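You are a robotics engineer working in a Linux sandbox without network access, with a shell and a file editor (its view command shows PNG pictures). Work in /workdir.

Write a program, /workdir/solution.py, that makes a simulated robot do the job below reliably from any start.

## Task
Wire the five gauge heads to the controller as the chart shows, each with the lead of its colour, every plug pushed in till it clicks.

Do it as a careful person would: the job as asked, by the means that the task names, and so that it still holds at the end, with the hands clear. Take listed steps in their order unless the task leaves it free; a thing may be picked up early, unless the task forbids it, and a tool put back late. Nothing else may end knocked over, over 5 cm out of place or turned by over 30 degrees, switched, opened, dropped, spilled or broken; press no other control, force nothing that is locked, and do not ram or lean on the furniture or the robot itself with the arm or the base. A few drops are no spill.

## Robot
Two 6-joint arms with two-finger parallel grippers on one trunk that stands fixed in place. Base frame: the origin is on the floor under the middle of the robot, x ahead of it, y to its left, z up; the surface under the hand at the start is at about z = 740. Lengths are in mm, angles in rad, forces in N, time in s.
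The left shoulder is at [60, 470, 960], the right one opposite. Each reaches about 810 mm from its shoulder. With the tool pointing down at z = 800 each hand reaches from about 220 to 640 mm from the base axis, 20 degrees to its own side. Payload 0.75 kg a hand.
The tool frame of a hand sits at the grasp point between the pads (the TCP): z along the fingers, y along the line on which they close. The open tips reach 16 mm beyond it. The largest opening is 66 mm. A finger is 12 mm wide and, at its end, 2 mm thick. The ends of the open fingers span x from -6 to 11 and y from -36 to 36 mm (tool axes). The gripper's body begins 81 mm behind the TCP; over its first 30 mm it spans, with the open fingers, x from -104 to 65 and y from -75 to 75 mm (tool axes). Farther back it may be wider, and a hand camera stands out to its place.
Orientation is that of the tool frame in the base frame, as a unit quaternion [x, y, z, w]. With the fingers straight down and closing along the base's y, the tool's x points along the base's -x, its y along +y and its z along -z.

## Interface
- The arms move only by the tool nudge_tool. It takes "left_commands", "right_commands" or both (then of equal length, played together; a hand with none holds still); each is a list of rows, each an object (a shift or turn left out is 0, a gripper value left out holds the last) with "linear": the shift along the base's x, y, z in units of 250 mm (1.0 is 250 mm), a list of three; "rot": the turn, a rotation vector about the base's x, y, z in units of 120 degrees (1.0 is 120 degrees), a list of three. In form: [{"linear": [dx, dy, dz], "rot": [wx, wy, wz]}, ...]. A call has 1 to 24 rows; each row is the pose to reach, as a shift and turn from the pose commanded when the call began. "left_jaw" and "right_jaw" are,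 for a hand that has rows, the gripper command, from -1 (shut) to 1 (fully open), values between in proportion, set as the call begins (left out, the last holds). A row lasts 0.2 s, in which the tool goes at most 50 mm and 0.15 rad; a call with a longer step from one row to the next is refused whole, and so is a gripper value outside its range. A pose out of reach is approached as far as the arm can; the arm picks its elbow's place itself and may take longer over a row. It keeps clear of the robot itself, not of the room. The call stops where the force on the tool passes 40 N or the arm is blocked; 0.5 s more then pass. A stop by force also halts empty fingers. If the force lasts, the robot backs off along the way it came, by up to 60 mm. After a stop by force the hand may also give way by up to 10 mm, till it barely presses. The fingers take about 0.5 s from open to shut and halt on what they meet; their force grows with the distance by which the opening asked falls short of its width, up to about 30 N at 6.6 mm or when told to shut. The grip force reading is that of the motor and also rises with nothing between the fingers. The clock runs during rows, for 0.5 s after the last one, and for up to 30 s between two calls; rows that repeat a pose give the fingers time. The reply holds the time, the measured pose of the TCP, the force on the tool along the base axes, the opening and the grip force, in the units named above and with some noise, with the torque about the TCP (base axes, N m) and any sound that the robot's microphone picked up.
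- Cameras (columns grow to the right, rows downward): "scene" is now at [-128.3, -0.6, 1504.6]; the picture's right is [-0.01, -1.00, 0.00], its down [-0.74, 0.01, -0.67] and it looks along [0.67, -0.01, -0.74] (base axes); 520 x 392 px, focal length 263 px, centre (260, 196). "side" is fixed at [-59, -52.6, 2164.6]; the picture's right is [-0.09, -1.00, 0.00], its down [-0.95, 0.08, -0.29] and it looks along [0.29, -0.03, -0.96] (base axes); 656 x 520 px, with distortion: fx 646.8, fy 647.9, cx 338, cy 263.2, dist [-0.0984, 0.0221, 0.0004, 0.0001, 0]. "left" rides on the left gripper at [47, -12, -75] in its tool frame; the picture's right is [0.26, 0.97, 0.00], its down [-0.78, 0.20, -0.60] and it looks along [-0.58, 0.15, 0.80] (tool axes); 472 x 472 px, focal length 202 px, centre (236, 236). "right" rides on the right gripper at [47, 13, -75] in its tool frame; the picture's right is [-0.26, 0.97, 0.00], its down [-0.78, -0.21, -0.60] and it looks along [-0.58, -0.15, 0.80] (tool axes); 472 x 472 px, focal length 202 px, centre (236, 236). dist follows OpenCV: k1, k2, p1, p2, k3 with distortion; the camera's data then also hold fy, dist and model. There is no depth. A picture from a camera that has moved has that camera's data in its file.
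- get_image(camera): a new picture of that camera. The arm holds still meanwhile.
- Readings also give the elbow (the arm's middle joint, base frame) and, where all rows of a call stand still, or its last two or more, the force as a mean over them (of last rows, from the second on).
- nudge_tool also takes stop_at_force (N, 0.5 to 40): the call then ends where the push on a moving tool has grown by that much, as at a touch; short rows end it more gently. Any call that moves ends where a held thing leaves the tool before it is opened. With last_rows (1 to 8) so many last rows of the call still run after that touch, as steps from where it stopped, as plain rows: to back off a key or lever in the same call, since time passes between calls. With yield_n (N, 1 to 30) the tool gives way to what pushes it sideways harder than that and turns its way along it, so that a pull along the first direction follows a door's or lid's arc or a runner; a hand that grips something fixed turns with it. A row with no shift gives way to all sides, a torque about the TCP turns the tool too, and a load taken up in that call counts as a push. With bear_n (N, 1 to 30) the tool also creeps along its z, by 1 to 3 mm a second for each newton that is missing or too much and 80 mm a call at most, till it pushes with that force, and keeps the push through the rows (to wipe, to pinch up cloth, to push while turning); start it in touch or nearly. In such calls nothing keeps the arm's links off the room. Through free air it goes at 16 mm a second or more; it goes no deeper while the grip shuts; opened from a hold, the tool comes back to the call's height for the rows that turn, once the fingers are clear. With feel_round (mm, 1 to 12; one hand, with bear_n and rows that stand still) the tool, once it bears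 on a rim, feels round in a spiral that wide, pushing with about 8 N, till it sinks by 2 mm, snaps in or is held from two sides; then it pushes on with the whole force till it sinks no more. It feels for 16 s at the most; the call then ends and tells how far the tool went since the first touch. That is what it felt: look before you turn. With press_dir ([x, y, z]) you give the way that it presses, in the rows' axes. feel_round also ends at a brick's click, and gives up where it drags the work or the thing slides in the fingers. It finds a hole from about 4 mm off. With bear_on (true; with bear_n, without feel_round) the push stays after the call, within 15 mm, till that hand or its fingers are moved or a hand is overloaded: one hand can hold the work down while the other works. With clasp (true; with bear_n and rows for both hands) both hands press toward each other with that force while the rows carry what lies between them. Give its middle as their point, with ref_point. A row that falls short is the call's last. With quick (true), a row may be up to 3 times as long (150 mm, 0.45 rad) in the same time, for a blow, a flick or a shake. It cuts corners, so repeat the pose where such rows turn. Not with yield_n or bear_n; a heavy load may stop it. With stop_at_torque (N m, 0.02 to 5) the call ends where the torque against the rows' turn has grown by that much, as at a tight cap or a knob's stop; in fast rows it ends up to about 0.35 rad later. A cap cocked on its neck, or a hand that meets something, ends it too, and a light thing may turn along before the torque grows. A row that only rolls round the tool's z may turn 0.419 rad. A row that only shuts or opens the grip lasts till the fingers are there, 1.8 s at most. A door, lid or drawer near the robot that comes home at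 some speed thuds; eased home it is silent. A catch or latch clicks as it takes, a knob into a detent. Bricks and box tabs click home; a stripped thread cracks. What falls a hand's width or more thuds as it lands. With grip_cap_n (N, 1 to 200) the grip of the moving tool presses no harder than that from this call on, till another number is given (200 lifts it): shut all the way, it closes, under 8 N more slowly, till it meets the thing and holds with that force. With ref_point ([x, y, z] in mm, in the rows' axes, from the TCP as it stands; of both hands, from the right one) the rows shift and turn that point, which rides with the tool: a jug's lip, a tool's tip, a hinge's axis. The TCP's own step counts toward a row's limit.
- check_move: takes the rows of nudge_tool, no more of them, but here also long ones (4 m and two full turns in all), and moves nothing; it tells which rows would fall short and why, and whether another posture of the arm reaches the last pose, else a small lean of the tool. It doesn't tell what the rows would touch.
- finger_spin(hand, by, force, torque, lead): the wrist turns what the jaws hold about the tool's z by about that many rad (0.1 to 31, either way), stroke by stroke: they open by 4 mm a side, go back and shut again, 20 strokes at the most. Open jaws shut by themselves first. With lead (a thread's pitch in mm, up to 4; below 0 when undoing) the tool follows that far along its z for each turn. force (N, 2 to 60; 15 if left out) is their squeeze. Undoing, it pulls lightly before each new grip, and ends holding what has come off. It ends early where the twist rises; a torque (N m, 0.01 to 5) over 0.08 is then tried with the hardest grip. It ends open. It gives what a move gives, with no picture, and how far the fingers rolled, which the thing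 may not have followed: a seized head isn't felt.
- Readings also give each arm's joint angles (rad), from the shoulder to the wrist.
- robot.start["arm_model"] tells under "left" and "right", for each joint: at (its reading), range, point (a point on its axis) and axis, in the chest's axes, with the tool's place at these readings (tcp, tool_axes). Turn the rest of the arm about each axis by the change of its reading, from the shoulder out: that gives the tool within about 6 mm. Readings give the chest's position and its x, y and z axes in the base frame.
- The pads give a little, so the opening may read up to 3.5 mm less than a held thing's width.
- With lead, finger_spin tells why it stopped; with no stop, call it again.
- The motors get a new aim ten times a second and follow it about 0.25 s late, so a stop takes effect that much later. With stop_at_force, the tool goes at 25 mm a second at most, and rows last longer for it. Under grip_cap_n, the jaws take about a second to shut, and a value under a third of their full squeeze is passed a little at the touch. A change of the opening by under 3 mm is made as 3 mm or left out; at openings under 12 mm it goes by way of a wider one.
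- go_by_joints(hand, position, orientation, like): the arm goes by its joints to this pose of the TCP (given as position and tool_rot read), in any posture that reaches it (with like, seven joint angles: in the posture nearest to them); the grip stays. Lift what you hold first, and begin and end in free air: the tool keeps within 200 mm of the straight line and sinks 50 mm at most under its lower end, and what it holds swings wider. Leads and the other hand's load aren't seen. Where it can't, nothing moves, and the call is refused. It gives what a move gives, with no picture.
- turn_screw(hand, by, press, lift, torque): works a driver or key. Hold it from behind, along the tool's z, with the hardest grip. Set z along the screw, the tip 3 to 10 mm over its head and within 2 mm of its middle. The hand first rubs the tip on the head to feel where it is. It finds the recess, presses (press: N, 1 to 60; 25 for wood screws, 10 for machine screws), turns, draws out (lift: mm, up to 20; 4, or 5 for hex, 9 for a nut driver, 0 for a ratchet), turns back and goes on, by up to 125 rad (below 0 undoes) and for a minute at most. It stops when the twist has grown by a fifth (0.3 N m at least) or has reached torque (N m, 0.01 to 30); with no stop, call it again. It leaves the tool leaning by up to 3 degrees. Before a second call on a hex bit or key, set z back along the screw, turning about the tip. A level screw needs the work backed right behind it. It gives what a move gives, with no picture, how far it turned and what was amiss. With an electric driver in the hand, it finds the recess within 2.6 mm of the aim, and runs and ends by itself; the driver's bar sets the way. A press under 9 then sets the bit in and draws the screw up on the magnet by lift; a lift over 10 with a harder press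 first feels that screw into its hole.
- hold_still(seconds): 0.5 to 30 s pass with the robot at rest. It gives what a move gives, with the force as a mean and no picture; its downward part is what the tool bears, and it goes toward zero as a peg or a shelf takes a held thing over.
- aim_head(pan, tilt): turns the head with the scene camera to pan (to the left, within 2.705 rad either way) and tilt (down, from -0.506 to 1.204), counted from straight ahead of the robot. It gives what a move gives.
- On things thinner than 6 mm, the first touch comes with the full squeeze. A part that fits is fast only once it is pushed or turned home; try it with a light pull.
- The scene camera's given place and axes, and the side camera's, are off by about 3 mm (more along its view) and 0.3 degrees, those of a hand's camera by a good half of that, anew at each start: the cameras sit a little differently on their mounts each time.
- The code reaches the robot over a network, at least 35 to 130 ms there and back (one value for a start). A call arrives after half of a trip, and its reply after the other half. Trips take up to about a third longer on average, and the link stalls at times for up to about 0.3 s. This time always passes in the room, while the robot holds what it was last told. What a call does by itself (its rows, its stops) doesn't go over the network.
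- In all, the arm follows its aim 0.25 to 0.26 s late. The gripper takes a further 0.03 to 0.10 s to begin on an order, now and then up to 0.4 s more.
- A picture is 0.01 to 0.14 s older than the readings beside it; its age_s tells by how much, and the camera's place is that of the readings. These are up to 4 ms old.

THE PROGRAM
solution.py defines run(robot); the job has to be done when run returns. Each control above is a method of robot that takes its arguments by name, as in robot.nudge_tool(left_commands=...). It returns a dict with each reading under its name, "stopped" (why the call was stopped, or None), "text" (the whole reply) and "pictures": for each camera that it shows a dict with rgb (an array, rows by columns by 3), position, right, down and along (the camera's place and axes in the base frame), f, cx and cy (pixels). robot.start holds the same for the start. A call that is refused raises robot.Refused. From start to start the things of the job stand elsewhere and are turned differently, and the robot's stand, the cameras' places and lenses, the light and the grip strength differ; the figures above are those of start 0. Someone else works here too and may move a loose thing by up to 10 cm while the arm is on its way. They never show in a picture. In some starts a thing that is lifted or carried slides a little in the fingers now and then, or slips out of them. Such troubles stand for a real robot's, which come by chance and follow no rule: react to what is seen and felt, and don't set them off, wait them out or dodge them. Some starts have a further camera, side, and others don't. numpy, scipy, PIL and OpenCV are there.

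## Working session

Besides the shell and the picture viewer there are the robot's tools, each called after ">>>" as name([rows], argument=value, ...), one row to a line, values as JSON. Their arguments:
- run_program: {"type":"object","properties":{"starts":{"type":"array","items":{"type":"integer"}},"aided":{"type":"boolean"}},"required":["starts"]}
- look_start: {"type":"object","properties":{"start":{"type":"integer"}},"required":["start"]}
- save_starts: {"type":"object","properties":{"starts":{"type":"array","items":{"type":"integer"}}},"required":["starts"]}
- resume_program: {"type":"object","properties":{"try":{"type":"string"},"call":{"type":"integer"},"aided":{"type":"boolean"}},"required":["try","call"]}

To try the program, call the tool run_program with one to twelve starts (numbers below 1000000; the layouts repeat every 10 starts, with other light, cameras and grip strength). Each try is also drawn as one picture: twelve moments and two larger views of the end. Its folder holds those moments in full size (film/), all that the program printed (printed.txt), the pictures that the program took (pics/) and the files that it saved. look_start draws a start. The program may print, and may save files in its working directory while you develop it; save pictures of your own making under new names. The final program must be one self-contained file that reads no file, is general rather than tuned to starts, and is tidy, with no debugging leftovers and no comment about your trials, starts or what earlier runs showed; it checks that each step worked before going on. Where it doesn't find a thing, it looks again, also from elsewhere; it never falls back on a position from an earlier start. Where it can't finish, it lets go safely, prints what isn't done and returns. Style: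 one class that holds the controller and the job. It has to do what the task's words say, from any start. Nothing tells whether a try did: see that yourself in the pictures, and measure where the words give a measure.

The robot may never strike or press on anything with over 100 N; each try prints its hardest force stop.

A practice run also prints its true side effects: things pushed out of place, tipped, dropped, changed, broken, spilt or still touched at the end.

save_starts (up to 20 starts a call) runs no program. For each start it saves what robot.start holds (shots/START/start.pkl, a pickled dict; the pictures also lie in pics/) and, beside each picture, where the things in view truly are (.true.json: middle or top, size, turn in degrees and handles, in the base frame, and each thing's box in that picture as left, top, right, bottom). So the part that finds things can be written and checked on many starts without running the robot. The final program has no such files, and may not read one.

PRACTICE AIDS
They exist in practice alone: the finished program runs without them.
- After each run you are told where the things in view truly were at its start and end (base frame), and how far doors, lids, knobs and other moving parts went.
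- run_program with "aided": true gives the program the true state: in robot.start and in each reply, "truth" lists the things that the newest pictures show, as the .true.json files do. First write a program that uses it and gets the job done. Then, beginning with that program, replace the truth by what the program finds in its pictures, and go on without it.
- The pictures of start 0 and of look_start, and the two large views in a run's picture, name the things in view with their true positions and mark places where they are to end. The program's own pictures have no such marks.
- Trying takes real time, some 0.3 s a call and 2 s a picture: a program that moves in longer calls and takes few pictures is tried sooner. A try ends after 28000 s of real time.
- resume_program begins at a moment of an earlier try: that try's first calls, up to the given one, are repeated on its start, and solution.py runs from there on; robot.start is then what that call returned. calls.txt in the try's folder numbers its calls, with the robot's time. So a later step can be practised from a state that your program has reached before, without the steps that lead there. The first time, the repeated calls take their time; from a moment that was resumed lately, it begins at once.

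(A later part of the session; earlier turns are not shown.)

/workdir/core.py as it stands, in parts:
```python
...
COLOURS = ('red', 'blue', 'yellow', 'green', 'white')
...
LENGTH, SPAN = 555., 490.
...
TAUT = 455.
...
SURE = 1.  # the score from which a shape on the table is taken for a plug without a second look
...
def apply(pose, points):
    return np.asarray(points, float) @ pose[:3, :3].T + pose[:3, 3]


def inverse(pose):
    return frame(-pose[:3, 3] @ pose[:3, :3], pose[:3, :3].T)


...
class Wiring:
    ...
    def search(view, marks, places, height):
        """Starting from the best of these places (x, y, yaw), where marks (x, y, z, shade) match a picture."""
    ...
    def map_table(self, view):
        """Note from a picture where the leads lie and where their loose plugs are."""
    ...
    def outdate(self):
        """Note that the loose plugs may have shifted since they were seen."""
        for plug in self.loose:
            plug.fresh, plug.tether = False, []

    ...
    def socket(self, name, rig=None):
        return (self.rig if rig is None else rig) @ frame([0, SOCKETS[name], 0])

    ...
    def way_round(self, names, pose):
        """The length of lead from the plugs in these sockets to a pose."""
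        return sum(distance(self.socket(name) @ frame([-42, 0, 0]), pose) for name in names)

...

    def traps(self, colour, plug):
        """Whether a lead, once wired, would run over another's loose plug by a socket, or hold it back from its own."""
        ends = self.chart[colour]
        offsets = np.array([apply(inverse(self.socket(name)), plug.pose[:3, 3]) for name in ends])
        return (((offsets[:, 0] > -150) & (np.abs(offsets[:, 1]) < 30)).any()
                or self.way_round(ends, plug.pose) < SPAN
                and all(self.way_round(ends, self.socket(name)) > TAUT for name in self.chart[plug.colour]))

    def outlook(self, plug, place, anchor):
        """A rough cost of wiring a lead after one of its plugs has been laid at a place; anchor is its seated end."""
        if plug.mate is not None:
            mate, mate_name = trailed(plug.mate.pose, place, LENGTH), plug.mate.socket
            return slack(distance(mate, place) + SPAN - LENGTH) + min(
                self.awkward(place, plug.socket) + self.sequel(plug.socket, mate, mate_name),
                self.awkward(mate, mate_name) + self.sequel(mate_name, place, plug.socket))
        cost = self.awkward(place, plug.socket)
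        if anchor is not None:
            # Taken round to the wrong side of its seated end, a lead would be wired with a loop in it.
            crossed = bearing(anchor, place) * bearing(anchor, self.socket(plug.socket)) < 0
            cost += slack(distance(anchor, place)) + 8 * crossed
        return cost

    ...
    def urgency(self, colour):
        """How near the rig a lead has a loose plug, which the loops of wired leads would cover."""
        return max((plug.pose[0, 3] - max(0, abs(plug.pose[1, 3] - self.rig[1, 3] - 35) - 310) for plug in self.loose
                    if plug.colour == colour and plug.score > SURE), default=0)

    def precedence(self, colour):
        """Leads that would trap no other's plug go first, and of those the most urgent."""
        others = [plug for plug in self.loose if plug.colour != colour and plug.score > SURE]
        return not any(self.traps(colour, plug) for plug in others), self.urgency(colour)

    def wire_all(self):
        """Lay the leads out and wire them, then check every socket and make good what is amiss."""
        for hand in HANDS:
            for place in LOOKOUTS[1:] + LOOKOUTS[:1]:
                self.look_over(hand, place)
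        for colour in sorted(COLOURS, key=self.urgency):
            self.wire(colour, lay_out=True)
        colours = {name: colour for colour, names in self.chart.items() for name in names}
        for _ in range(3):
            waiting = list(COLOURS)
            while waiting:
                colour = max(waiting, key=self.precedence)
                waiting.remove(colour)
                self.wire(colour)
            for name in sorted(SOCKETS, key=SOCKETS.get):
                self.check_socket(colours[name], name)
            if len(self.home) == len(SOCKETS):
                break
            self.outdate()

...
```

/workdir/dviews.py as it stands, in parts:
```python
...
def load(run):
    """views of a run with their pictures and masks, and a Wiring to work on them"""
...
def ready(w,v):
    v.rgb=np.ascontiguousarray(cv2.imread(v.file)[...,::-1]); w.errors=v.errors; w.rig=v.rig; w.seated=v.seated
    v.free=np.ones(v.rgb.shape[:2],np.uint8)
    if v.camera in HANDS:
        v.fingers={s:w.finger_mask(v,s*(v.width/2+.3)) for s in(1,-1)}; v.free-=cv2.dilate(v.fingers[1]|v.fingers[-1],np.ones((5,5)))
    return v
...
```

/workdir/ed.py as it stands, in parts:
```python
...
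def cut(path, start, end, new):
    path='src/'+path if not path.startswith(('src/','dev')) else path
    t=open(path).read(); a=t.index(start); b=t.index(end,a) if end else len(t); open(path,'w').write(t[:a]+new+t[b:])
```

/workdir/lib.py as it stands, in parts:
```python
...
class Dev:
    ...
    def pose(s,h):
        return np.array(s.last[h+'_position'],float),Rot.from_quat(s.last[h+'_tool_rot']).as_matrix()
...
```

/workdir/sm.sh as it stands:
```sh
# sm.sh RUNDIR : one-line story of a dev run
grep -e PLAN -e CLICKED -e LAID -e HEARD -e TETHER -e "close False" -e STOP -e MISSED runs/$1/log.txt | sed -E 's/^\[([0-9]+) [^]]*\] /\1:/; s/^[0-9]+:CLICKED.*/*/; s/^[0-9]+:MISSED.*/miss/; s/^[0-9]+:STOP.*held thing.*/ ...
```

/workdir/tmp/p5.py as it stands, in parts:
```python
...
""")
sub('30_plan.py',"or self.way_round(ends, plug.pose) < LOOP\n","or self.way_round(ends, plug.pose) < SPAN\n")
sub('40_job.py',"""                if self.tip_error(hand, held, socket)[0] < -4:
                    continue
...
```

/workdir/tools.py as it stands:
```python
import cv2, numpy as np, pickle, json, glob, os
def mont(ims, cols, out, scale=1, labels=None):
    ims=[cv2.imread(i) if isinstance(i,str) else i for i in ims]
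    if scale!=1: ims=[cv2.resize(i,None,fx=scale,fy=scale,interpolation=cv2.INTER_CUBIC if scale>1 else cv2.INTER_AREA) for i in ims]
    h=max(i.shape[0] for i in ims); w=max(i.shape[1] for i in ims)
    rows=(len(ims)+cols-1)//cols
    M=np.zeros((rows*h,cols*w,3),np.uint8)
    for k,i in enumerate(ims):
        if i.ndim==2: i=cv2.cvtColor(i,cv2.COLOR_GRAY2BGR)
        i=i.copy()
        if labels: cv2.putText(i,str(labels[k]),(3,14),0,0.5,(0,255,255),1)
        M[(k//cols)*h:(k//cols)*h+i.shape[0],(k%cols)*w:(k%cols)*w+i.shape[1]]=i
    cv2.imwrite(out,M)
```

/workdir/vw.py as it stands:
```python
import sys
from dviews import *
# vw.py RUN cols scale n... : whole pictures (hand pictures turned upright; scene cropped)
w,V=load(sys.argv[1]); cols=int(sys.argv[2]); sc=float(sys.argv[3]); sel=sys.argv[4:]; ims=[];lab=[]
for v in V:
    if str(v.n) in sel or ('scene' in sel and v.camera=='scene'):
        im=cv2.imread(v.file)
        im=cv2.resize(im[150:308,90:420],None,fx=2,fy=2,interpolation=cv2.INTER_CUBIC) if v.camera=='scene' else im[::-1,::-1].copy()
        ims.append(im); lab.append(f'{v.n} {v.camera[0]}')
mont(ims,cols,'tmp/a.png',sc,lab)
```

```bash
cd /workdir && cat > tmp/p6.py <<'EOF'
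from ed import *
cut('30_plan.py','    def traps(','    def outlook','''    def traps(self, colour, other):
        """Whether a lead, once wired, would run over another's loose plug by a socket, or hold it back from its own."""
        ends = self.chart[colour]
        poses = [plug.pose for plug in self.loose if plug.colour == other and plug.score > SURE]
        offsets = [apply(inverse(self.socket(name)), pose[:3, 3]) for name in ends for pose in poses]
        return (any(x > -150 and abs(y) < 30 for x, y, _ in offsets)
                or any(self.way_round(ends, pose) < SPAN for pose in poses)
                and all(self.way_round(ends, self.socket(name)) > TAUT for name in self.chart[other]))

''')
cut('40_job.py','    def precedence(','    def wire_all','''    def precedence(self, colour):
        """A lead waits for those that it would trap and that would not trap it; else the most urgent goes first."""
        waits = any(self.traps(colour, other) and not self.traps(other, colour) for other in COLOURS)
        return not waits, self.urgency(colour)

''')
EOF
PYTHONPATH=. python tmp/p6.py && python build.py dev.py && awk 'length>120' core.py | cut -c1-150; python unused.py; cat > t54.py <<'EOF'
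from dviews import *
import re,sys
chart = {'red': ('A', 'CH2'), 'blue': ('B', 'CH4'), 'yellow': ('C', 'CH1'), 'green': ('D', 'CH5'), 'white': ('E', 'CH3')}
for d in sorted(glob.glob('runs/036_start*')+glob.glob('runs/032_start*'),key=lambda d:d[-1]):
    run=d[5:]; w,V=load(run); w.chart=chart; w.look_over=lambda *a:None
    L=open(d+'/log.txt').read()
    first=int(re.search(r'\[(\d+) [^\n]*CLICKED',L)[1]); laid=[(int(n),c) for n,c in re.findall(r'\[(\d+) [^\n]*LAID (\w+)',L)]
    for v in V:
        if v.n<first and getattr(v,'kind','')=='survey':
            for n,c in [x for x in laid if x[0]<v.n]: laid.remove((n,c)); w.loose=[p for p in w.loose if p.colour!=c]; w.outdate()
            ready(w,v); w.map_table(v)
    waiting=list(COLOURS); order=''
    while waiting:
        c=max(waiting,key=w.precedence); order+=c[0]+('' if w.precedence(c)[0] else '!'); waiting.remove(c); w.loose=[p for p in w.loose if p.colour!=c]
    print(run[9:],order,end=' | ',flush=True)
EOF
python t54.py
```

```text
used once: []
swing {'self'}
lookout {'self'}
fit_front {'s'}
gtxt {'s'}
23180 ygrwb | 24190 ygrwb | 16180 ygrwb | 5170 ygrwb | 26181 ygrbw | 6171 ygrbw | 30182 ygrwb | 7172 ygrwb | 25193 yrgwb | 8173 rygwb | 15183 rygwb | 31184 gyrbw | 9174 gyrbw | 32185 ygrwb | 10175 ygrwb | 29186 gyrwb | 11176 gyrwb | 27187 ygrwb | 12177 ygrwb | 22198 ygrbw | 21188 ygrbw | 13178 ygrbw | 28189 ygrwb | 14179 ygrwb | 
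```

```bash
cd /workdir && cp -r src tmp/src_037
```

```text
(no output)
```

>>> run_program(starts=[33208,34218,35228,36238,37248,38203,39213,40223,41200,42210,43201,44207], aided=true)

```text
start 33208: the program ran to its end; ended at 799 s after 663 calls; force stops 3, the hardest at 40 N; side effects: none; picture: runs/037_start33208/film.png
truly, at the start (base frame, mm): red gauge lead middle [415.0, -61.0, 748.0]; red gauge plug middle [470.0, 206.0, 747.0], turned -1.0 degrees; red gauge plug middle [336.0, -326.0, 749.0], turned 166.0 degrees; blue gauge lead middle [264.0, -78.0, 744.0]; blue gauge plug middle [306.0, 194.0, 747.0], turned -6.0 degrees; blue gauge plug middle [254.0, -351.0, 747.0], turned -175.0 degrees; yellow gauge lead middle [424.0, 50.0, 743.0]; yellow gauge plug middle [420.0, 325.0, 747.0], turned 0.0 degrees; yellow gauge plug middle [426.0, -224.0, 747.0], turned 174.0 degrees; green gauge lead middle [356.0, 55.0, 743.0]; green gauge plug middle [354.0, 332.0, 747.0], turned 0.0 degrees; green gauge plug middle [356.0, -222.0, 747.0], turned 179.0 degrees; white gauge lead middle [270.0, -54.0, 743.0]; white gauge plug middle [267.0, 218.0, 747.0], turned -5.0 degrees; white gauge plug middle [291.0, -325.0, 747.0], turned 175.0 degrees; wiring chart middle [744.0, 26.0, 873.0], turned -86.0 degrees
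truly, at the end (base frame, mm): red gauge lead middle [374.0, 100.0, 763.0]; red gauge plug middle [502.0, 250.0, 795.0], turned -89.0 degrees; red gauge plug middle [503.0, -18.0, 795.0], turned -90.0 degrees; blue gauge lead middle [372.0, 40.0, 767.0]; blue gauge plug middle [502.0, 180.0, 795.0], turned -89.0 degrees; blue gauge plug middle [502.0, -102.0, 795.0], turned -90.0 degrees; yellow gauge lead middle [379.0, 120.0, 766.0]; yellow gauge plug middle [502.0, 110.0, 795.0], turned -90.0 degrees; yellow gauge plug middle [502.0, 24.0, 795.0], turned -90.0 degrees; green gauge lead middle [395.0, -117.0, 767.0]; green gauge plug middle [502.0, -144.0, 795.0], turned -90.0 degrees; green gauge plug middle [502.0, -230.0, 795.0], turned -90.0 degrees; white gauge lead middle [367.0, -183.0, 766.0]; white gauge plug middle [502.0, -60.0, 795.0], turned -90.0 degrees; white gauge plug middle [502.0, -300.0, 795.0], turned -90.0 degrees; box file middle [756.0, 570.0, 920.0], turned -90.0 degrees
All ten plugs are home.

start 34218: the program ran to its end; ended at 882 s after 735 calls; force stops 5, the hardest at 40 N; side effects: none; picture: runs/037_start34218/film.png
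truly, at the start (base frame, mm): red gauge lead middle [415.0, -61.0, 748.0]; red gauge plug middle [470.0, 206.0, 747.0], turned -1.0 degrees; red gauge plug middle [336.0, -326.0, 749.0], turned 166.0 degrees; blue gauge lead middle [264.0, -77.0, 744.0]; blue gauge plug middle [305.0, 194.0, 747.0], turned -6.0 degrees; blue gauge plug middle [255.0, -351.0, 747.0], turned -175.0 degrees; yellow gauge lead middle [424.0, 50.0, 743.0]; yellow gauge plug middle [420.0, 325.0, 747.0], turned 0.0 degrees; yellow gauge plug middle [426.0, -224.0, 747.0], turned 174.0 degrees; green gauge lead middle [356.0, 55.0, 743.0]; green gauge plug middle [354.0, 332.0, 747.0], turned 0.0 degrees; green gauge plug middle [356.0, -222.0, 747.0], turned 179.0 degrees; white gauge lead middle [270.0, -54.0, 743.0]; white gauge plug middle [267.0, 218.0, 747.0], turned -5.0 degrees; white gauge plug middle [291.0, -325.0, 747.0], turned 175.0 degrees; wiring chart middle [744.0, 26.0, 873.0], turned -86.0 degrees
truly, at the end (base frame, mm): red gauge lead middle [373.0, 106.0, 763.0]; red gauge plug middle [502.0, 250.0, 795.0], turned -90.0 degrees; red gauge plug middle [503.0, -18.0, 795.0], turned -90.0 degrees; blue gauge lead middle [372.0, 40.0, 767.0]; blue gauge plug middle [502.0, 180.0, 795.0], turned -89.0 degrees; blue gauge plug middle [503.0, -102.0, 795.0], turned -90.0 degrees; yellow gauge lead middle [417.0, 139.0, 757.0]; yellow gauge plug middle [503.0, 110.0, 795.0], turned -90.0 degrees; yellow gauge plug middle [502.0, 24.0, 795.0], turned -91.0 degrees; green gauge lead middle [397.0, -114.0, 769.0]; green gauge plug middle [503.0, -144.0, 795.0], turned -90.0 degrees; green gauge plug middle [502.0, -230.0, 795.0], turned -91.0 degrees; white gauge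 lead middle [367.0, -183.0, 766.0]; white gauge plug middle [503.0, -60.0, 795.0], turned -90.0 degrees; white gauge plug middle [503.0, -300.0, 795.0], turned -90.0 degrees; box file middle [756.0, 570.0, 920.0], turned -90.0 degrees
All ten plugs are home.

start 35228: the program ran to its end; ended at 1011 s after 791 calls; force stops 6, the hardest at 40 N; side effects: none; picture: runs/037_start35228/film.png
truly, at the start (base frame, mm): red gauge lead middle [415.0, -61.0, 748.0]; red gauge plug middle [470.0, 206.0, 747.0], turned -1.0 degrees; red gauge plug middle [336.0, -326.0, 749.0], turned 166.0 degrees; blue gauge lead middle [264.0, -78.0, 744.0]; blue gauge plug middle [306.0, 194.0, 747.0], turned -6.0 degrees; blue gauge plug middle [254.0, -351.0, 747.0], turned -175.0 degrees; yellow gauge lead middle [424.0, 50.0, 743.0]; yellow gauge plug middle [420.0, 325.0, 747.0], turned 0.0 degrees; yellow gauge plug middle [426.0, -224.0, 747.0], turned 174.0 degrees; green gauge lead middle [356.0, 55.0, 743.0]; green gauge plug middle [354.0, 332.0, 747.0], turned 0.0 degrees; green gauge plug middle [356.0, -222.0, 747.0], turned 179.0 degrees; white gauge lead middle [270.0, -54.0, 743.0]; white gauge plug middle [267.0, 218.0, 747.0], turned -5.0 degrees; white gauge plug middle [291.0, -325.0, 747.0], turned 175.0 degrees; wiring chart middle [744.0, 26.0, 873.0], turned -86.0 degrees
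truly, at the end (base frame, mm): red gauge lead middle [371.0, 114.0, 764.0]; red gauge plug middle [502.0, 250.0, 795.0], turned -90.0 degrees; red gauge plug middle [502.0, -18.0, 795.0], turned -90.0 degrees; blue gauge lead middle [373.0, 39.0, 766.0]; blue gauge plug middle [503.0, 180.0, 795.0], turned -90.0 degrees; blue gauge plug middle [502.0, -102.0, 795.0], turned -90.0 degrees; yellow gauge lead middle [376.0, 27.0, 768.0]; yellow gauge plug middle [502.0, 110.0, 795.0], turned -90.0 degrees; yellow gauge plug middle [502.0, 24.0, 795.0], turned -90.0 degrees; green gauge lead middle [373.0, -143.0, 779.0]; green gauge plug middle [502.0, -144.0, 795.0], turned -90.0 degrees; green gauge plug middle [502.0, -230.0, 795.0], turned -90.0 degrees; white gauge lead middle [371.0, -156.0, 765.0]; white gauge plug middle [502.0, -60.0, 795.0], turned -91.0 degrees; white gauge plug middle [502.0, -300.0, 795.0], turned -90.0 degrees; box file middle [756.0, 570.0, 920.0], turned -90.0 degrees
All ten plugs are home.

start 36238: the program ran to its end; ended at 1007 s after 795 calls; force stops 6, the hardest at 40 N; side effects: none; picture: runs/037_start36238/film.png
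truly, at the start (base frame, mm): red gauge lead middle [415.0, -61.0, 748.0]; red gauge plug middle [470.0, 206.0, 747.0], turned -1.0 degrees; red gauge plug middle [336.0, -326.0, 749.0], turned 166.0 degrees; blue gauge lead middle [264.0, -78.0, 744.0]; blue gauge plug middle [306.0, 194.0, 747.0], turned -6.0 degrees; blue gauge plug middle [254.0, -351.0, 747.0], turned -175.0 degrees; yellow gauge lead middle [424.0, 50.0, 743.0]; yellow gauge plug middle [420.0, 325.0, 747.0], turned 0.0 degrees; yellow gauge plug middle [426.0, -224.0, 747.0], turned 174.0 degrees; green gauge lead middle [356.0, 55.0, 743.0]; green gauge plug middle [354.0, 332.0, 747.0], turned 0.0 degrees; green gauge plug middle [356.0, -222.0, 747.0], turned 179.0 degrees; white gauge lead middle [270.0, -54.0, 743.0]; white gauge plug middle [267.0, 218.0, 747.0], turned -5.0 degrees; white gauge plug middle [291.0, -325.0, 747.0], turned 175.0 degrees; wiring chart middle [744.0, 26.0, 873.0], turned -86.0 degrees
truly, at the end (base frame, mm): red gauge lead middle [371.0, 115.0, 764.0]; red gauge plug middle [502.0, 250.0, 795.0], turned -90.0 degrees; red gauge plug middle [502.0, -18.0, 795.0], turned -90.0 degrees; blue gauge lead middle [372.0, 41.0, 766.0]; blue gauge plug middle [502.0, 180.0, 795.0], turned -90.0 degrees; blue gauge plug middle [502.0, -102.0, 795.0], turned -90.0 degrees; yellow gauge lead middle [423.0, 130.0, 757.0]; yellow gauge plug middle [503.0, 110.0, 795.0], turned -90.0 degrees; yellow gauge plug middle [503.0, 24.0, 795.0], turned -90.0 degrees; green gauge lead middle [369.0, -152.0, 773.0]; green gauge plug middle [502.0, -144.0, 795.0], turned -90.0 degrees; green gauge plug middle [502.0, -230.0, 795.0], turned -90.0 degrees; white gauge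 lead middle [367.0, -174.0, 767.0]; white gauge plug middle [502.0, -60.0, 795.0], turned -90.0 degrees; white gauge plug middle [502.0, -300.0, 795.0], turned -90.0 degrees; box file middle [756.0, 570.0, 920.0], turned -90.0 degrees
All ten plugs are home.

start 37248: the program ran to its end; ended at 928 s after 727 calls; force stops 3, the hardest at 40 N; side effects: none; picture: runs/037_start37248/film.png
truly, at the start (base frame, mm): red gauge lead middle [415.0, -61.0, 748.0]; red gauge plug middle [470.0, 206.0, 747.0], turned -1.0 degrees; red gauge plug middle [336.0, -326.0, 749.0], turned 166.0 degrees; blue gauge lead middle [264.0, -78.0, 744.0]; blue gauge plug middle [306.0, 194.0, 747.0], turned -6.0 degrees; blue gauge plug middle [254.0, -351.0, 747.0], turned -175.0 degrees; yellow gauge lead middle [424.0, 50.0, 743.0]; yellow gauge plug middle [420.0, 325.0, 747.0], turned 0.0 degrees; yellow gauge plug middle [426.0, -224.0, 747.0], turned 174.0 degrees; green gauge lead middle [356.0, 55.0, 743.0]; green gauge plug middle [354.0, 332.0, 747.0], turned 0.0 degrees; green gauge plug middle [356.0, -222.0, 747.0], turned 179.0 degrees; white gauge lead middle [270.0, -54.0, 743.0]; white gauge plug middle [267.0, 218.0, 747.0], turned -5.0 degrees; white gauge plug middle [291.0, -325.0, 747.0], turned 175.0 degrees; wiring chart middle [744.0, 26.0, 873.0], turned -86.0 degrees
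truly, at the end (base frame, mm): red gauge lead middle [371.0, 116.0, 764.0]; red gauge plug middle [502.0, 250.0, 795.0], turned -90.0 degrees; red gauge plug middle [502.0, -18.0, 795.0], turned -90.0 degrees; blue gauge lead middle [373.0, 39.0, 765.0]; blue gauge plug middle [502.0, 180.0, 795.0], turned -90.0 degrees; blue gauge plug middle [502.0, -102.0, 795.0], turned -90.0 degrees; yellow gauge lead middle [379.0, 11.0, 781.0]; yellow gauge plug middle [503.0, 110.0, 795.0], turned -90.0 degrees; yellow gauge plug middle [502.0, 24.0, 795.0], turned -90.0 degrees; green gauge lead middle [361.0, -185.0, 764.0]; green gauge plug middle [502.0, -144.0, 795.0], turned -90.0 degrees; green gauge plug middle [502.0, -230.0, 795.0], turned -90.0 degrees; white gauge lead middle [367.0, -175.0, 768.0]; white gauge plug middle [503.0, -60.0, 795.0], turned -90.0 degrees; white gauge plug middle [502.0, -300.0, 795.0], turned -90.0 degrees; box file middle [756.0, 570.0, 920.0], turned -90.0 degrees
All ten plugs are home.

start 38203: the program ran to its end; ended at 819 s after 695 calls; force stops 2, the hardest at 40 N; side effects: none; picture: runs/037_start38203/film.png
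truly, at the start (base frame, mm): red gauge lead middle [464.0, -275.0, 743.0]; red gauge plug middle [492.0, 0.0, 747.0], turned -6.0 degrees; red gauge plug middle [436.0, -550.0, 747.0], turned 174.0 degrees; blue gauge lead middle [261.0, -186.0, 743.0]; blue gauge plug middle [245.0, 90.0, 747.0], turned 3.0 degrees; blue gauge plug middle [276.0, -462.0, 747.0], turned -177.0 degrees; yellow gauge lead middle [436.0, -164.0, 743.0]; yellow gauge plug middle [456.0, 112.0, 747.0], turned -4.0 degrees; yellow gauge plug middle [416.0, -439.0, 747.0], turned 176.0 degrees; green gauge lead middle [359.0, -87.0, 743.0]; green gauge plug middle [326.0, 188.0, 747.0], turned 7.0 degrees; green gauge plug middle [393.0, -361.0, 747.0], turned -173.0 degrees; white gauge lead middle [339.0, -48.0, 744.0]; white gauge plug middle [405.0, 217.0, 747.0], turned -5.0 degrees; white gauge plug middle [290.0, -317.0, 747.0], turned 176.0 degrees
truly, at the end (base frame, mm): red gauge lead middle [379.0, -12.0, 768.0]; red gauge plug middle [502.0, 150.0, 795.0], turned -90.0 degrees; red gauge plug middle [502.0, -118.0, 795.0], turned -90.0 degrees; blue gauge lead middle [372.0, -59.0, 766.0]; blue gauge plug middle [502.0, 80.0, 795.0], turned -90.0 degrees; blue gauge plug middle [502.0, -202.0, 795.0], turned -91.0 degrees; yellow gauge lead middle [384.0, -64.0, 766.0]; yellow gauge plug middle [502.0, 10.0, 795.0], turned -90.0 degrees; yellow gauge plug middle [503.0, -76.0, 795.0], turned -90.0 degrees; green gauge lead middle [362.0, -269.0, 765.0]; green gauge plug middle [502.0, -244.0, 795.0], turned -90.0 degrees; green gauge plug middle [502.0, -330.0, 795.0], turned -90.0 degrees; white gauge lead middle [366.0, -283.0, 768.0]; white gauge plug middle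 [503.0, -160.0, 795.0], turned -90.0 degrees; white gauge plug middle [503.0, -400.0, 795.0], turned -90.0 degrees; box file middle [756.0, 470.0, 920.0], turned -90.0 degrees
All ten plugs are home.

start 39213: the program ran to its end; ended at 835 s after 668 calls; force stops 6, the hardest at 40 N; side effects: none; picture: runs/037_start39213/film.png
truly, at the start (base frame, mm): red gauge lead middle [464.0, -275.0, 743.0]; red gauge plug middle [492.0, 0.0, 747.0], turned -6.0 degrees; red gauge plug middle [436.0, -550.0, 747.0], turned 174.0 degrees; blue gauge lead middle [261.0, -186.0, 743.0]; blue gauge plug middle [245.0, 90.0, 747.0], turned 3.0 degrees; blue gauge plug middle [276.0, -462.0, 747.0], turned -177.0 degrees; yellow gauge lead middle [436.0, -164.0, 743.0]; yellow gauge plug middle [456.0, 112.0, 747.0], turned -4.0 degrees; yellow gauge plug middle [416.0, -439.0, 747.0], turned 176.0 degrees; green gauge lead middle [359.0, -87.0, 743.0]; green gauge plug middle [326.0, 188.0, 747.0], turned 7.0 degrees; green gauge plug middle [393.0, -361.0, 747.0], turned -173.0 degrees; white gauge lead middle [339.0, -48.0, 744.0]; white gauge plug middle [405.0, 217.0, 747.0], turned -5.0 degrees; white gauge plug middle [290.0, -317.0, 747.0], turned 176.0 degrees
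truly, at the end (base frame, mm): red gauge lead middle [377.0, -3.0, 763.0]; red gauge plug middle [502.0, 150.0, 795.0], turned -90.0 degrees; red gauge plug middle [503.0, -118.0, 795.0], turned -90.0 degrees; blue gauge lead middle [372.0, -57.0, 767.0]; blue gauge plug middle [502.0, 80.0, 795.0], turned -90.0 degrees; blue gauge plug middle [502.0, -202.0, 795.0], turned -91.0 degrees; yellow gauge lead middle [376.0, -59.0, 763.0]; yellow gauge plug middle [502.0, 10.0, 795.0], turned -90.0 degrees; yellow gauge plug middle [502.0, -76.0, 795.0], turned -90.0 degrees; green gauge lead middle [365.0, -263.0, 761.0]; green gauge plug middle [503.0, -244.0, 795.0], turned -90.0 degrees; green gauge plug middle [502.0, -330.0, 795.0], turned -90.0 degrees; white gauge lead middle [367.0, -283.0, 766.0]; white gauge plug middle [503.0, -160.0, 795.0], turned -90.0 degrees; white gauge plug middle [503.0, -400.0, 795.0], turned -90.0 degrees; box file middle [756.0, 470.0, 920.0], turned -90.0 degrees
All ten plugs are home.

start 40223: the program ran to its end; ended at 804 s after 686 calls; force stops 6, the hardest at 40 N; side effects: none; picture: runs/037_start40223/film.png
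truly, at the start (base frame, mm): red gauge lead middle [464.0, -275.0, 743.0]; red gauge plug middle [492.0, 0.0, 747.0], turned -6.0 degrees; red gauge plug middle [436.0, -550.0, 747.0], turned 174.0 degrees; blue gauge lead middle [261.0, -186.0, 743.0]; blue gauge plug middle [245.0, 90.0, 747.0], turned 3.0 degrees; blue gauge plug middle [276.0, -462.0, 747.0], turned -177.0 degrees; yellow gauge lead middle [436.0, -164.0, 743.0]; yellow gauge plug middle [456.0, 112.0, 747.0], turned -4.0 degrees; yellow gauge plug middle [416.0, -439.0, 747.0], turned 176.0 degrees; green gauge lead middle [359.0, -87.0, 743.0]; green gauge plug middle [326.0, 188.0, 747.0], turned 7.0 degrees; green gauge plug middle [393.0, -361.0, 747.0], turned -173.0 degrees; white gauge lead middle [339.0, -48.0, 744.0]; white gauge plug middle [405.0, 217.0, 747.0], turned -5.0 degrees; white gauge plug middle [290.0, -317.0, 747.0], turned 176.0 degrees; wiring chart middle [763.0, -80.0, 873.0], turned -90.0 degrees
truly, at the end (base frame, mm): red gauge lead middle [378.0, -6.0, 763.0]; red gauge plug middle [502.0, 150.0, 795.0], turned -89.0 degrees; red gauge plug middle [502.0, -118.0, 795.0], turned -90.0 degrees; blue gauge lead middle [372.0, -56.0, 767.0]; blue gauge plug middle [503.0, 80.0, 795.0], turned -90.0 degrees; blue gauge plug middle [502.0, -202.0, 795.0], turned -90.0 degrees; yellow gauge lead middle [375.0, -59.0, 763.0]; yellow gauge plug middle [502.0, 10.0, 795.0], turned -90.0 degrees; yellow gauge plug middle [502.0, -76.0, 795.0], turned -90.0 degrees; green gauge lead middle [365.0, -266.0, 761.0]; green gauge plug middle [502.0, -244.0, 795.0], turned -90.0 degrees; green gauge plug middle [503.0, -330.0, 795.0], turned -90.0 degrees; white gauge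 lead middle [367.0, -283.0, 766.0]; white gauge plug middle [503.0, -160.0, 795.0], turned -90.0 degrees; white gauge plug middle [502.0, -400.0, 795.0], turned -90.0 degrees; box file middle [756.0, 470.0, 920.0], turned -90.0 degrees
All ten plugs are home.

start 41200: the program ran to its end; ended at 920 s after 735 calls; force stops 4, the hardest at 40 N; side effects: none; picture: runs/037_start41200/film.png
truly, at the start (base frame, mm): red gauge lead middle [399.0, -228.0, 743.0]; red gauge plug middle [351.0, 44.0, 747.0], turned 10.0 degrees; red gauge plug middle [448.0, -501.0, 747.0], turned -170.0 degrees; blue gauge lead middle [239.0, -144.0, 743.0]; blue gauge plug middle [224.0, 132.0, 747.0], turned 3.0 degrees; blue gauge plug middle [254.0, -420.0, 747.0], turned -177.0 degrees; yellow gauge lead middle [428.0, -234.0, 746.0]; yellow gauge plug middle [235.0, -250.0, 750.0], turned 134.0 degrees; yellow gauge plug middle [527.0, -442.0, 747.0], turned -173.0 degrees; green gauge lead middle [456.0, -19.0, 743.0]; green gauge plug middle [452.0, 257.0, 747.0], turned 5.0 degrees; green gauge plug middle [456.0, -295.0, 747.0], turned -176.0 degrees; white gauge lead middle [288.0, 23.0, 743.0]; white gauge plug middle [287.0, 299.0, 747.0], turned 0.0 degrees; white gauge plug middle [288.0, -254.0, 747.0], turned -180.0 degrees
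truly, at the end (base frame, mm): red gauge lead middle [373.0, 55.0, 763.0]; red gauge plug middle [502.0, 200.0, 795.0], turned -90.0 degrees; red gauge plug middle [502.0, -68.0, 795.0], turned -90.0 degrees; blue gauge lead middle [372.0, -9.0, 770.0]; blue gauge plug middle [502.0, 130.0, 795.0], turned -90.0 degrees; blue gauge plug middle [503.0, -152.0, 795.0], turned -90.0 degrees; yellow gauge lead middle [360.0, 21.0, 764.0]; yellow gauge plug middle [502.0, 60.0, 795.0], turned -90.0 degrees; yellow gauge plug middle [502.0, -26.0, 795.0], turned -90.0 degrees; green gauge lead middle [395.0, -165.0, 770.0]; green gauge plug middle [502.0, -194.0, 795.0], turned -90.0 degrees; green gauge plug middle [502.0, -280.0, 795.0], turned -90.0 degrees; white gauge lead middle [367.0, -232.0, 766.0]; white gauge plug middle [502.0, -110.0, 795.0], turned -90.0 degrees; white gauge plug middle [502.0, -350.0, 795.0], turned -91.0 degrees; box file middle [756.0, 520.0, 920.0], turned -90.0 degrees
All ten plugs are home.

start 42210: the program ran to its end; ended at 872 s after 716 calls; force stops 0; side effects: none; picture: runs/037_start42210/film.png
truly, at the start (base frame, mm): red gauge lead middle [399.0, -229.0, 743.0]; red gauge plug middle [351.0, 44.0, 747.0], turned 10.0 degrees; red gauge plug middle [448.0, -501.0, 747.0], turned -170.0 degrees; blue gauge lead middle [239.0, -144.0, 743.0]; blue gauge plug middle [224.0, 132.0, 747.0], turned 3.0 degrees; blue gauge plug middle [254.0, -421.0, 747.0], turned -177.0 degrees; yellow gauge lead middle [427.0, -234.0, 746.0]; yellow gauge plug middle [235.0, -250.0, 750.0], turned 134.0 degrees; yellow gauge plug middle [527.0, -442.0, 747.0], turned -173.0 degrees; green gauge lead middle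 [456.0, -19.0, 743.0]; green gauge plug middle [452.0, 256.0, 747.0], turned 5.0 degrees; green gauge plug middle [456.0, -295.0, 747.0], turned -176.0 degrees; white gauge lead middle [288.0, 23.0, 743.0]; white gauge plug middle [287.0, 299.0, 747.0], turned 0.0 degrees; white gauge plug middle [288.0, -254.0, 747.0], turned -180.0 degrees
truly, at the end (base frame, mm): red gauge lead middle [376.0, 47.0, 761.0]; red gauge plug middle [502.0, 200.0, 795.0], turned -89.0 degrees; red gauge plug middle [503.0, -68.0, 795.0], turned -90.0 degrees; blue gauge lead middle [371.0, -9.0, 770.0]; blue gauge plug middle [502.0, 130.0, 795.0], turned -90.0 degrees; blue gauge plug middle [502.0, -152.0, 795.0], turned -90.0 degrees; yellow gauge lead middle [366.0, 44.0, 763.0]; yellow gauge plug middle [502.0, 60.0, 795.0], turned -90.0 degrees; yellow gauge plug middle [502.0, -26.0, 795.0], turned -90.0 degrees; green gauge lead middle [392.0, -169.0, 768.0]; green gauge plug middle [502.0, -194.0, 795.0], turned -91.0 degrees; green gauge plug middle [502.0, -280.0, 795.0], turned -90.0 degrees; white gauge lead middle [367.0, -233.0, 765.0]; white gauge plug middle [503.0, -110.0, 795.0], turned -90.0 degrees; white gauge plug middle [502.0, -350.0, 795.0], turned -90.0 degrees; box file middle [756.0, 520.0, 920.0], turned -90.0 degrees
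All ten plugs are home.

start 43201: the program ran to its end; ended at 871 s after 710 calls; force stops 2, the hardest at 40 N; side effects: none; picture: runs/037_start43201/film.png
truly, at the start (base frame, mm): red gauge lead middle [399.0, -153.0, 743.0]; red gauge plug middle [350.0, 118.0, 747.0], turned 13.0 degrees; red gauge plug middle [435.0, -427.0, 747.0], turned -171.0 degrees; blue gauge lead middle [299.0, -175.0, 743.0]; blue gauge plug middle [307.0, 98.0, 747.0], turned -15.0 degrees; blue gauge plug middle [332.0, -449.0, 747.0], turned -172.0 degrees; yellow gauge lead middle [490.0, -142.0, 743.0]; yellow gauge plug middle [445.0, 131.0, 747.0], turned 9.0 degrees; yellow gauge plug middle [535.0, -415.0, 747.0], turned -171.0 degrees; green gauge lead middle [391.0, -7.0, 743.0]; green gauge plug middle [411.0, 262.0, 747.0], turned 10.0 degrees; green gauge plug middle [357.0, -280.0, 747.0], turned 179.0 degrees; white gauge lead middle [264.0, 63.0, 743.0]; white gauge plug middle [216.0, 334.0, 747.0], turned 10.0 degrees; white gauge plug middle [310.0, -207.0, 747.0], turned -177.0 degrees; wiring chart middle [732.0, 18.0, 873.0], turned -89.0 degrees
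truly, at the end (base frame, mm): red gauge lead middle [374.0, 101.0, 765.0]; red gauge plug middle [502.0, 250.0, 795.0], turned -90.0 degrees; red gauge plug middle [502.0, -18.0, 795.0], turned -90.0 degrees; blue gauge lead middle [372.0, 40.0, 767.0]; blue gauge plug middle [502.0, 180.0, 795.0], turned -89.0 degrees; blue gauge plug middle [502.0, -102.0, 795.0], turned -90.0 degrees; yellow gauge lead middle [375.0, 116.0, 766.0]; yellow gauge plug middle [502.0, 110.0, 795.0], turned -90.0 degrees; yellow gauge plug middle [502.0, 24.0, 795.0], turned -90.0 degrees; green gauge lead middle [392.0, -119.0, 769.0]; green gauge plug middle [502.0, -144.0, 795.0], turned -90.0 degrees; green gauge plug middle [502.0, -230.0, 795.0], turned -91.0 degrees; white gauge lead middle [367.0, -182.0, 766.0]; white gauge plug middle [502.0, -60.0, 795.0], turned -90.0 degrees; white gauge plug middle [503.0, -300.0, 795.0], turned -90.0 degrees; box file middle [756.0, 570.0, 920.0], turned -90.0 degrees
All ten plugs are home.

start 44207: the program ran to its end; ended at 808 s after 652 calls; force stops 0; side effects: none; picture: runs/037_start44207/film.png
truly, at the start (base frame, mm): red gauge lead middle [342.0, -139.0, 743.0]; red gauge plug middle [308.0, 135.0, 748.0], turned 14.0 degrees; red gauge plug middle [359.0, -416.0, 747.0], turned -176.0 degrees; blue gauge lead middle [297.0, 30.0, 744.0]; blue gauge plug middle [361.0, 298.0, 747.0], turned -10.0 degrees; blue gauge plug middle [253.0, -240.0, 747.0], turned -178.0 degrees; yellow gauge lead middle [469.0, -127.0, 743.0]; yellow gauge plug middle [393.0, 139.0, 747.0], turned 18.0 degrees; yellow gauge plug middle [530.0, -396.0, 747.0], turned -169.0 degrees; green gauge lead middle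 [425.0, -14.0, 743.0]; green gauge plug middle [442.0, 261.0, 747.0], turned 1.0 degrees; green gauge plug middle [405.0, -289.0, 747.0], turned 176.0 degrees; white gauge lead middle [279.0, -16.0, 743.0]; white gauge plug middle [272.0, 254.0, 747.0], turned -8.0 degrees; white gauge plug middle [320.0, -283.0, 747.0], turned 178.0 degrees
truly, at the end (base frame, mm): red gauge lead middle [376.0, 50.0, 763.0]; red gauge plug middle [502.0, 200.0, 795.0], turned -90.0 degrees; red gauge plug middle [502.0, -68.0, 795.0], turned -90.0 degrees; blue gauge lead middle [372.0, -9.0, 767.0]; blue gauge plug middle [502.0, 130.0, 795.0], turned -89.0 degrees; blue gauge plug middle [502.0, -152.0, 795.0], turned -90.0 degrees; yellow gauge lead middle [380.0, 55.0, 761.0]; yellow gauge plug middle [502.0, 60.0, 795.0], turned -90.0 degrees; green gauge lead middle [394.0, -169.0, 766.0]; green gauge plug middle [502.0, -194.0, 795.0], turned -90.0 degrees; green gauge plug middle [502.0, -280.0, 795.0], turned -90.0 degrees; white gauge lead middle [367.0, -227.0, 766.0]; white gauge plug middle [502.0, -110.0, 795.0], turned -90.0 degrees; white gauge plug middle [502.0, -350.0, 795.0], turned -90.0 degrees; box file middle [756.0, 520.0, 920.0], turned -90.0 degrees
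All ten plugs are home.
```

```bash
cd /workdir; for s in 33208 34218 35228 36238 37248 38203 39213 40223 41200 42210 43201 44207; do echo == $s; bash sm.sh 037_start$s | sed -E 's/^.*[0-9]+:(y[A-Z0-9]+\([-0-9,]+\)d( l-?[0-9]+)?( S)* \* [0-9]+:y)/\1/'; done; grep INSPECT runs/037_start44207/log.txt | cut -c1-90 | grep -e yellow
```

```text
== 33208
yCH1(428,-26,-91)d l7 * 208:yC(420,488,75)d * 256:gCH5(363,-38,83)d * 298:gD(278,-590,-97)d * 349:rA(466,232,65)d l-7 a-3 * 397:rCH2(354,-216,-87)d S S S * 451:bB(303,196,82)d * 497:bCH4(251,-252,-91)d l-14 * 543:wE(278,-445,-93)d * 588:wCH3(260,111,93)d l7 * 
== 34218
yCH1(431,-26,-90)d S * 222:yC(419,508,93)d * 270:gCH5(373,-50,89)d S S S miss >(340,-40) 328:gCH5(340,-41,87)d * 372:gD(340,-597,-86)d * 423:rA(413,220,57)d * 470:rCH2(357,-213,-83)d S * 520:bB(304,196,82)d * 567:bCH4(248,-249,-91)d l-14 * 613:wE(280,-444,-91)d * 658:wCH3(261,114,93)d l7 * 
== 35228
yCH1(429,-27,-90)d * 215:yC(420,490,77)d * 263:gCH5(372,-50,83)d * 311:gD(343,-603,-92)d * 361:rA(442,233,75)d S S S miss * 438:rCH2(266,-211,-94)d * 488:bB(299,196,80)d * 532:bCH4(240,-242,-93)d l-14 * 583:wE(278,-444,-80)d * 666:wCH3(261,97,90)d l7 672:wCH3(261,107,91)m l7 683:TETHER white ['CH1', 'C'] >(360,100) 694:wCH3(359,102,63)d S S S * miss 
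== 36238
yCH1(430,-26,-91)d l7 S S * 218:yC(423,506,89)d * 265:gCH5(373,-52,87)d * 314:gD(342,-607,-90)d * 362:rA(382,161,71)d * 441:rCH2(291,-210,-98)d S 455:TETHER red ['CH5', 'D'] 467:HEARD pop S S S * 503:bB(302,196,79)d * 548:bCH4(245,-249,-92)d l-14 * 594:wE(282,-444,-90)d * 639:wCH3(256,110,90)d l7 * 721:gD(473,-258,37)d l-21 * 
== 37248
yCH1(429,-26,-91)d l7 S * 210:yC(420,492,75)d * 260:gCH5(373,-48,81)d * 303:gD(337,-606,-99)d S S * 357:rA(459,222,73)d l-7 a-3 * 401:rCH2(267,-209,-92)d * 450:bB(302,195,80)d * 493:bCH4(243,-244,-92)d l-14 * 573:wE(277,-444,-81)d * 653:wCH3(261,99,90)d l7 664:TETHER white ['CH1', 'C'] * 
== 38203
yC(458,109,85)d l-14 S S * 219:yCH1(416,-435,-96)d * 267:rA(402,190,91)d * 317:rCH2(436,-315,-73)d * 367:gD(339,-440,-92)d * 412:gCH5(334,111,96)d * 462:wE(288,-351,-100)d * 507:wCH3(280,44,93)d * 555:bB(247,88,94)d l14 miss * 622:bCH4(258,-348,-91)d l-7 * 
== 39213
81:bB(247,88,93)d l14 81:wCH3(406,214,85)m >(280,180) 104:wE(286,-351,-100)d 105:gD(394,-360,-82)m >(340,-440) 131:gD(341,-440,-90)d 132:yC(458,109,86)d l-14 132:rA(493,-3,85)m l-21 >(400,200) 155:rA(401,200,91)d 156:yC(457,109,86)d l-14 S S S miss S S S * 228:yCH1(417,-435,-97)d * 276:rA(403,191,91)d * 318:rCH2(437,-315,-72)d * 367:gD(342,-440,-90)d * 411:gCH5(335,115,105)d * 460:wE(288,-351,-99)d * 499:wCH3(281,48,92)d * 545:bB(248,87,94)d l14 * 592:bCH4(264,-347,-91)d * 
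== 40223
81:bB(248,87,95)d l14 81:wCH3(407,213,85)m >(280,180) 104:wE(288,-352,-97)d 105:gD(395,-359,-82)m >(340,-440) 129:gD(340,-440,-90)d 130:yC(458,109,86)d l-14 133:rA(494,-4,85)m l-21 >(400,200) 160:rA(401,197,90)d 161:yC(458,108,86)d l-14 S S S miss S S S * 235:yCH1(418,-435,-96)d * 288:rA(402,189,91)d * 336:rCH2(436,-313,-71)d * 384:gD(341,-440,-90)d * 427:gCH5(338,117,99)d * 476:wE(288,-357,-81)d * 518:wCH3(278,46,92)d * 566:bB(248,86,94)d l14 * 611:bCH4(263,-345,-91)d * 
== 41200
yCH1(471,-170,-73)d l14 * 262:yC(276,355,111)d * 310:gCH5(428,-98,82)d S S S * 362:gD(273,-630,-106)d * 409:rA(339,220,93)d * 455:rCH2(415,-270,-78)d * 503:wE(298,-462,-79)d * 549:wCH3(244,75,103)d l7 miss S * 616:bB(226,129,93)d l21 * 659:bCH4(257,-304,-97)d l-7 * 
== 42210
yCH1(437,-182,-66)d * 267:yC(274,381,118)d * 320:gCH5(434,-91,79)d * 366:gD(293,-626,-106)d * 412:rA(316,218,93)d * 460:rCH2(403,-234,-72)d * 511:wE(296,-455,-73)d * 556:wCH3(283,90,93)d * 601:bB(227,129,94)d l21 * 644:bCH4(260,-307,-98)d * 
== 43201
yCH1(463,23,-74)d l14 S S * 214:yC(308,480,91)d * 265:gCH5(409,-71,95)d * 312:gD(402,-615,-83)d * 361:rA(333,108,118)m a-9 >(380,280) 387:rA(381,277,87)d * 435:rCH2(409,-213,-77)d * 484:bB(295,98,91)d 496:HEARD thud * 535:bCH4(293,-279,-101)d * 586:wE(353,-433,-67)d * 634:wCH3(267,103,95)d * 
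== 44207
yCH1(467,-150,-71)d l21 * 181:yC(271,388,114)d * 228:gCH5(421,-94,78)d * 276:gD(276,-630,-100)d * 326:rA(300,136,87)d * 379:rCH2(345,-278,-83)d * 432:wE(388,-259,-59)d * 476:wCH3(264,108,99)d * 525:bB(353,295,80)d * 572:bCH4(275,-250,-111)d * 
[640 t792 r1586] INSPECT yellow CH1 -0.0 q1.00 [(array([499.4, -26. , 795. ]), 0.0, 90, [7
[644 t800 r1594] INSPECT yellow C 0.3 q0.95 [(array([499.4,  60. , 795. ]), 0.0, 90, [788.
```

```bash
cd /workdir && for d in runs/024_* runs/030_* runs/032_* runs/036_* runs/037_*; do r=${d#runs/}; [ $r = 036_start21188 ] && continue; bash sm.sh $r | grep -oE '[0-9]+:[a-z][A-Z0-9]+\([-0-9,]+\)[dm]( l-?[0-9]+)?( a-?[0-9]+)?( S)* [0-9]+:(TETHER|HEARD).{0,150}' | sed "s/^/$r /"; done; python vw.py 037_start36238 3 1.0 441 445 455 458 461 466 2>/dev/null; python - <<'EOF'
from dviews import *
w,V=load('037_start36238'); print([(v.n,v.camera[0],getattr(v,'kind','')) for v in V if 436<v.n<500])
EOF
```

```text
024_start138 433:gCH5(323,-7,89)d 446:HEARD pop * 478:gD(352,-564,-85)d * 527:bB(302,196,83)d * 576:bCH4(248,-249,-92)d l-14 * 626:wE(278,-446,-94)d * 670:wCH3(261,111,91)d l7 * 737:HEARD pop 7
024_start138 795:rA(434,174,35)m 806:TETHER red [np.float64(-100.0), np.float64(182.0)] 810:HEARD pop >(420,280) 823:rA(420,260,67)m a10 832:HEARD thud 847:rCH2(489,-33,29)m l-28 a-36 867:rA(41
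030_start143 475:gCH5(334,120,104)d 485:HEARD thud 486:TETHER green ['A', 'CH2'] 492:gCH5(333,129,99)d * 540:wE(288,-348,-100)d * 583:wCH3(281,42,90)d * 636:bB(247,87,95)d l14 * 679:bCH4(272,-346
032_start13178 262:yCH1(429,-25,-91)d l7 273:HEARD thud 276:HEARD pop * 313:yC(421,494,79)d * 365:gCH5(380,-12,88)d * 406:gD(344,-574,-95)d * 454:bB(304,195,84)d * 498:bCH4(245,-250,-91)d l-14 * 544:w
036_start22198 418:gCH5(354,-7,96)d 431:TETHER green ['A', 'CH2'] >(400,-60) 445:gCH5(400,-61,84)d * 492:gD(341,-604,-91)d * 544:bB(303,195,84)d * 589:bCH4(246,-250,-91)d l-14 * 639:wE(277,-445,-9
037_start35228 672:wCH3(261,107,91)m l7 683:TETHER white ['CH1', 'C'] >(360,100) 694:wCH3(359,102,63)d S S S * miss 
037_start36238 441:rCH2(291,-210,-98)d S 455:TETHER red ['CH5', 'D'] 467:HEARD pop S S S * 503:bB(302,196,79)d * 548:bCH4(245,-249,-92)d l-14 * 594:wE(282,-444,-90)d * 639:wCH3(256,110,90)d l7 * 721:gD
037_start37248 653:wCH3(261,99,90)d l7 664:TETHER white ['CH1', 'C'] * 
037_start43201 484:bB(295,98,91)d 496:HEARD thud * 535:bCH4(293,-279,-101)d * 586:wE(353,-433,-67)d * 634:wCH3(267,103,95)d * 
[(438, 'l', 'survey'), (441, 'r', 'survey'), (445, 'r', 'close'), (455, 'r', 'held'), (462, 'r', 'held'), (466, 'r', 'held'), (495, 's', ''), (499, 'l', 'survey')]
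```

```bash
cd /workdir && grep -v -e option -e '] rig' -e survey runs/037_start36238/log.txt | awk -F'[][ ]' '$2>=441 && $2<=496' | cut -c1-230; python vw.py 037_start36238 3 1.0 441 445 455 462 466 499
```

```text
[441 t591 r1142] PLAN red CH2 (291,-210,-98 r0) right direct tilt 35 lean 0 along 4 high 3 flip 0 open 23 cost 4.8
[445 t599 r1151] close True q0.91 [ 291.1 -209.1  746.2] [-97.   -0.4   0.5] truth [(array([ 291.3, -211.4,  747. ]), 263.0, 90, [740.0, 754.0])]
[451 t606 r1173] STOP stopped in row 1 (right hand): the force on the tool passed its limit at 40 N (the reading [array([401., 604., 977.]), array([ 296., -207.,  764.])]
[452 t607 r1176] grip right 0 -> 15.2 at [ 295.5 -206.3  767.1] F [-4.1, -3.9, 18.1]
[455 t610 r1188] held q0.52 tip [-0.6  0.8 11.3] tilt 40.8 yaxis [-0.04  1.    0.04] w 15.0
[455 t610 r1188] TETHER red ['CH5', 'D']
[462 t620 r1227] held q0.84 tip [2.7 0.6 8.9] tilt 38.9 yaxis [-0.05  1.    0.03] w 15.0
[466 t624 r1249] held q0.82 tip [3.2 0.4 8.6] tilt 39.2 yaxis [-0.05  1.    0.04] w 15.0
[467 t627 r1262] HEARD pop
[484 t642 r1315] STOP stopped (right hand): the force on the tool passed its limit at 40 N (the readings are fro [array([401., 604., 977.]), array([489., -16., 816.])]
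[486 t644 r1320] STOP stopped (right hand): the force on the tool passed its limit at 40 N (the readings are fro [array([401., 604., 976.]), array([489., -16., 816.])]
[489 t647 r1332] STOP stopped (right hand): the force on the tool passed its limit at 40 N (the readings are fro [array([401., 604., 976.]), array([494., -17., 817.])]
[490 t648 r1334] CLICKED [0.  0.5] -5.7 -5.3 | -1.8(1.1,0.9) -1.1(0.9,0.5) 0.7(0.3,0.5) 1.6 3.3 4.2 4.5 4.9 6.0 6.3 6.2S 6.4 6.3S 6.4 9.4 11.3!S 11.3
[491 t650 r1338] grip right 27 -> 26.6 at [493.9 -17.  816.9] F [2.2, 4.6, 0.3]
[494 t657 r1350] SEATED 6 CH1 C CH5 D A CH2
```

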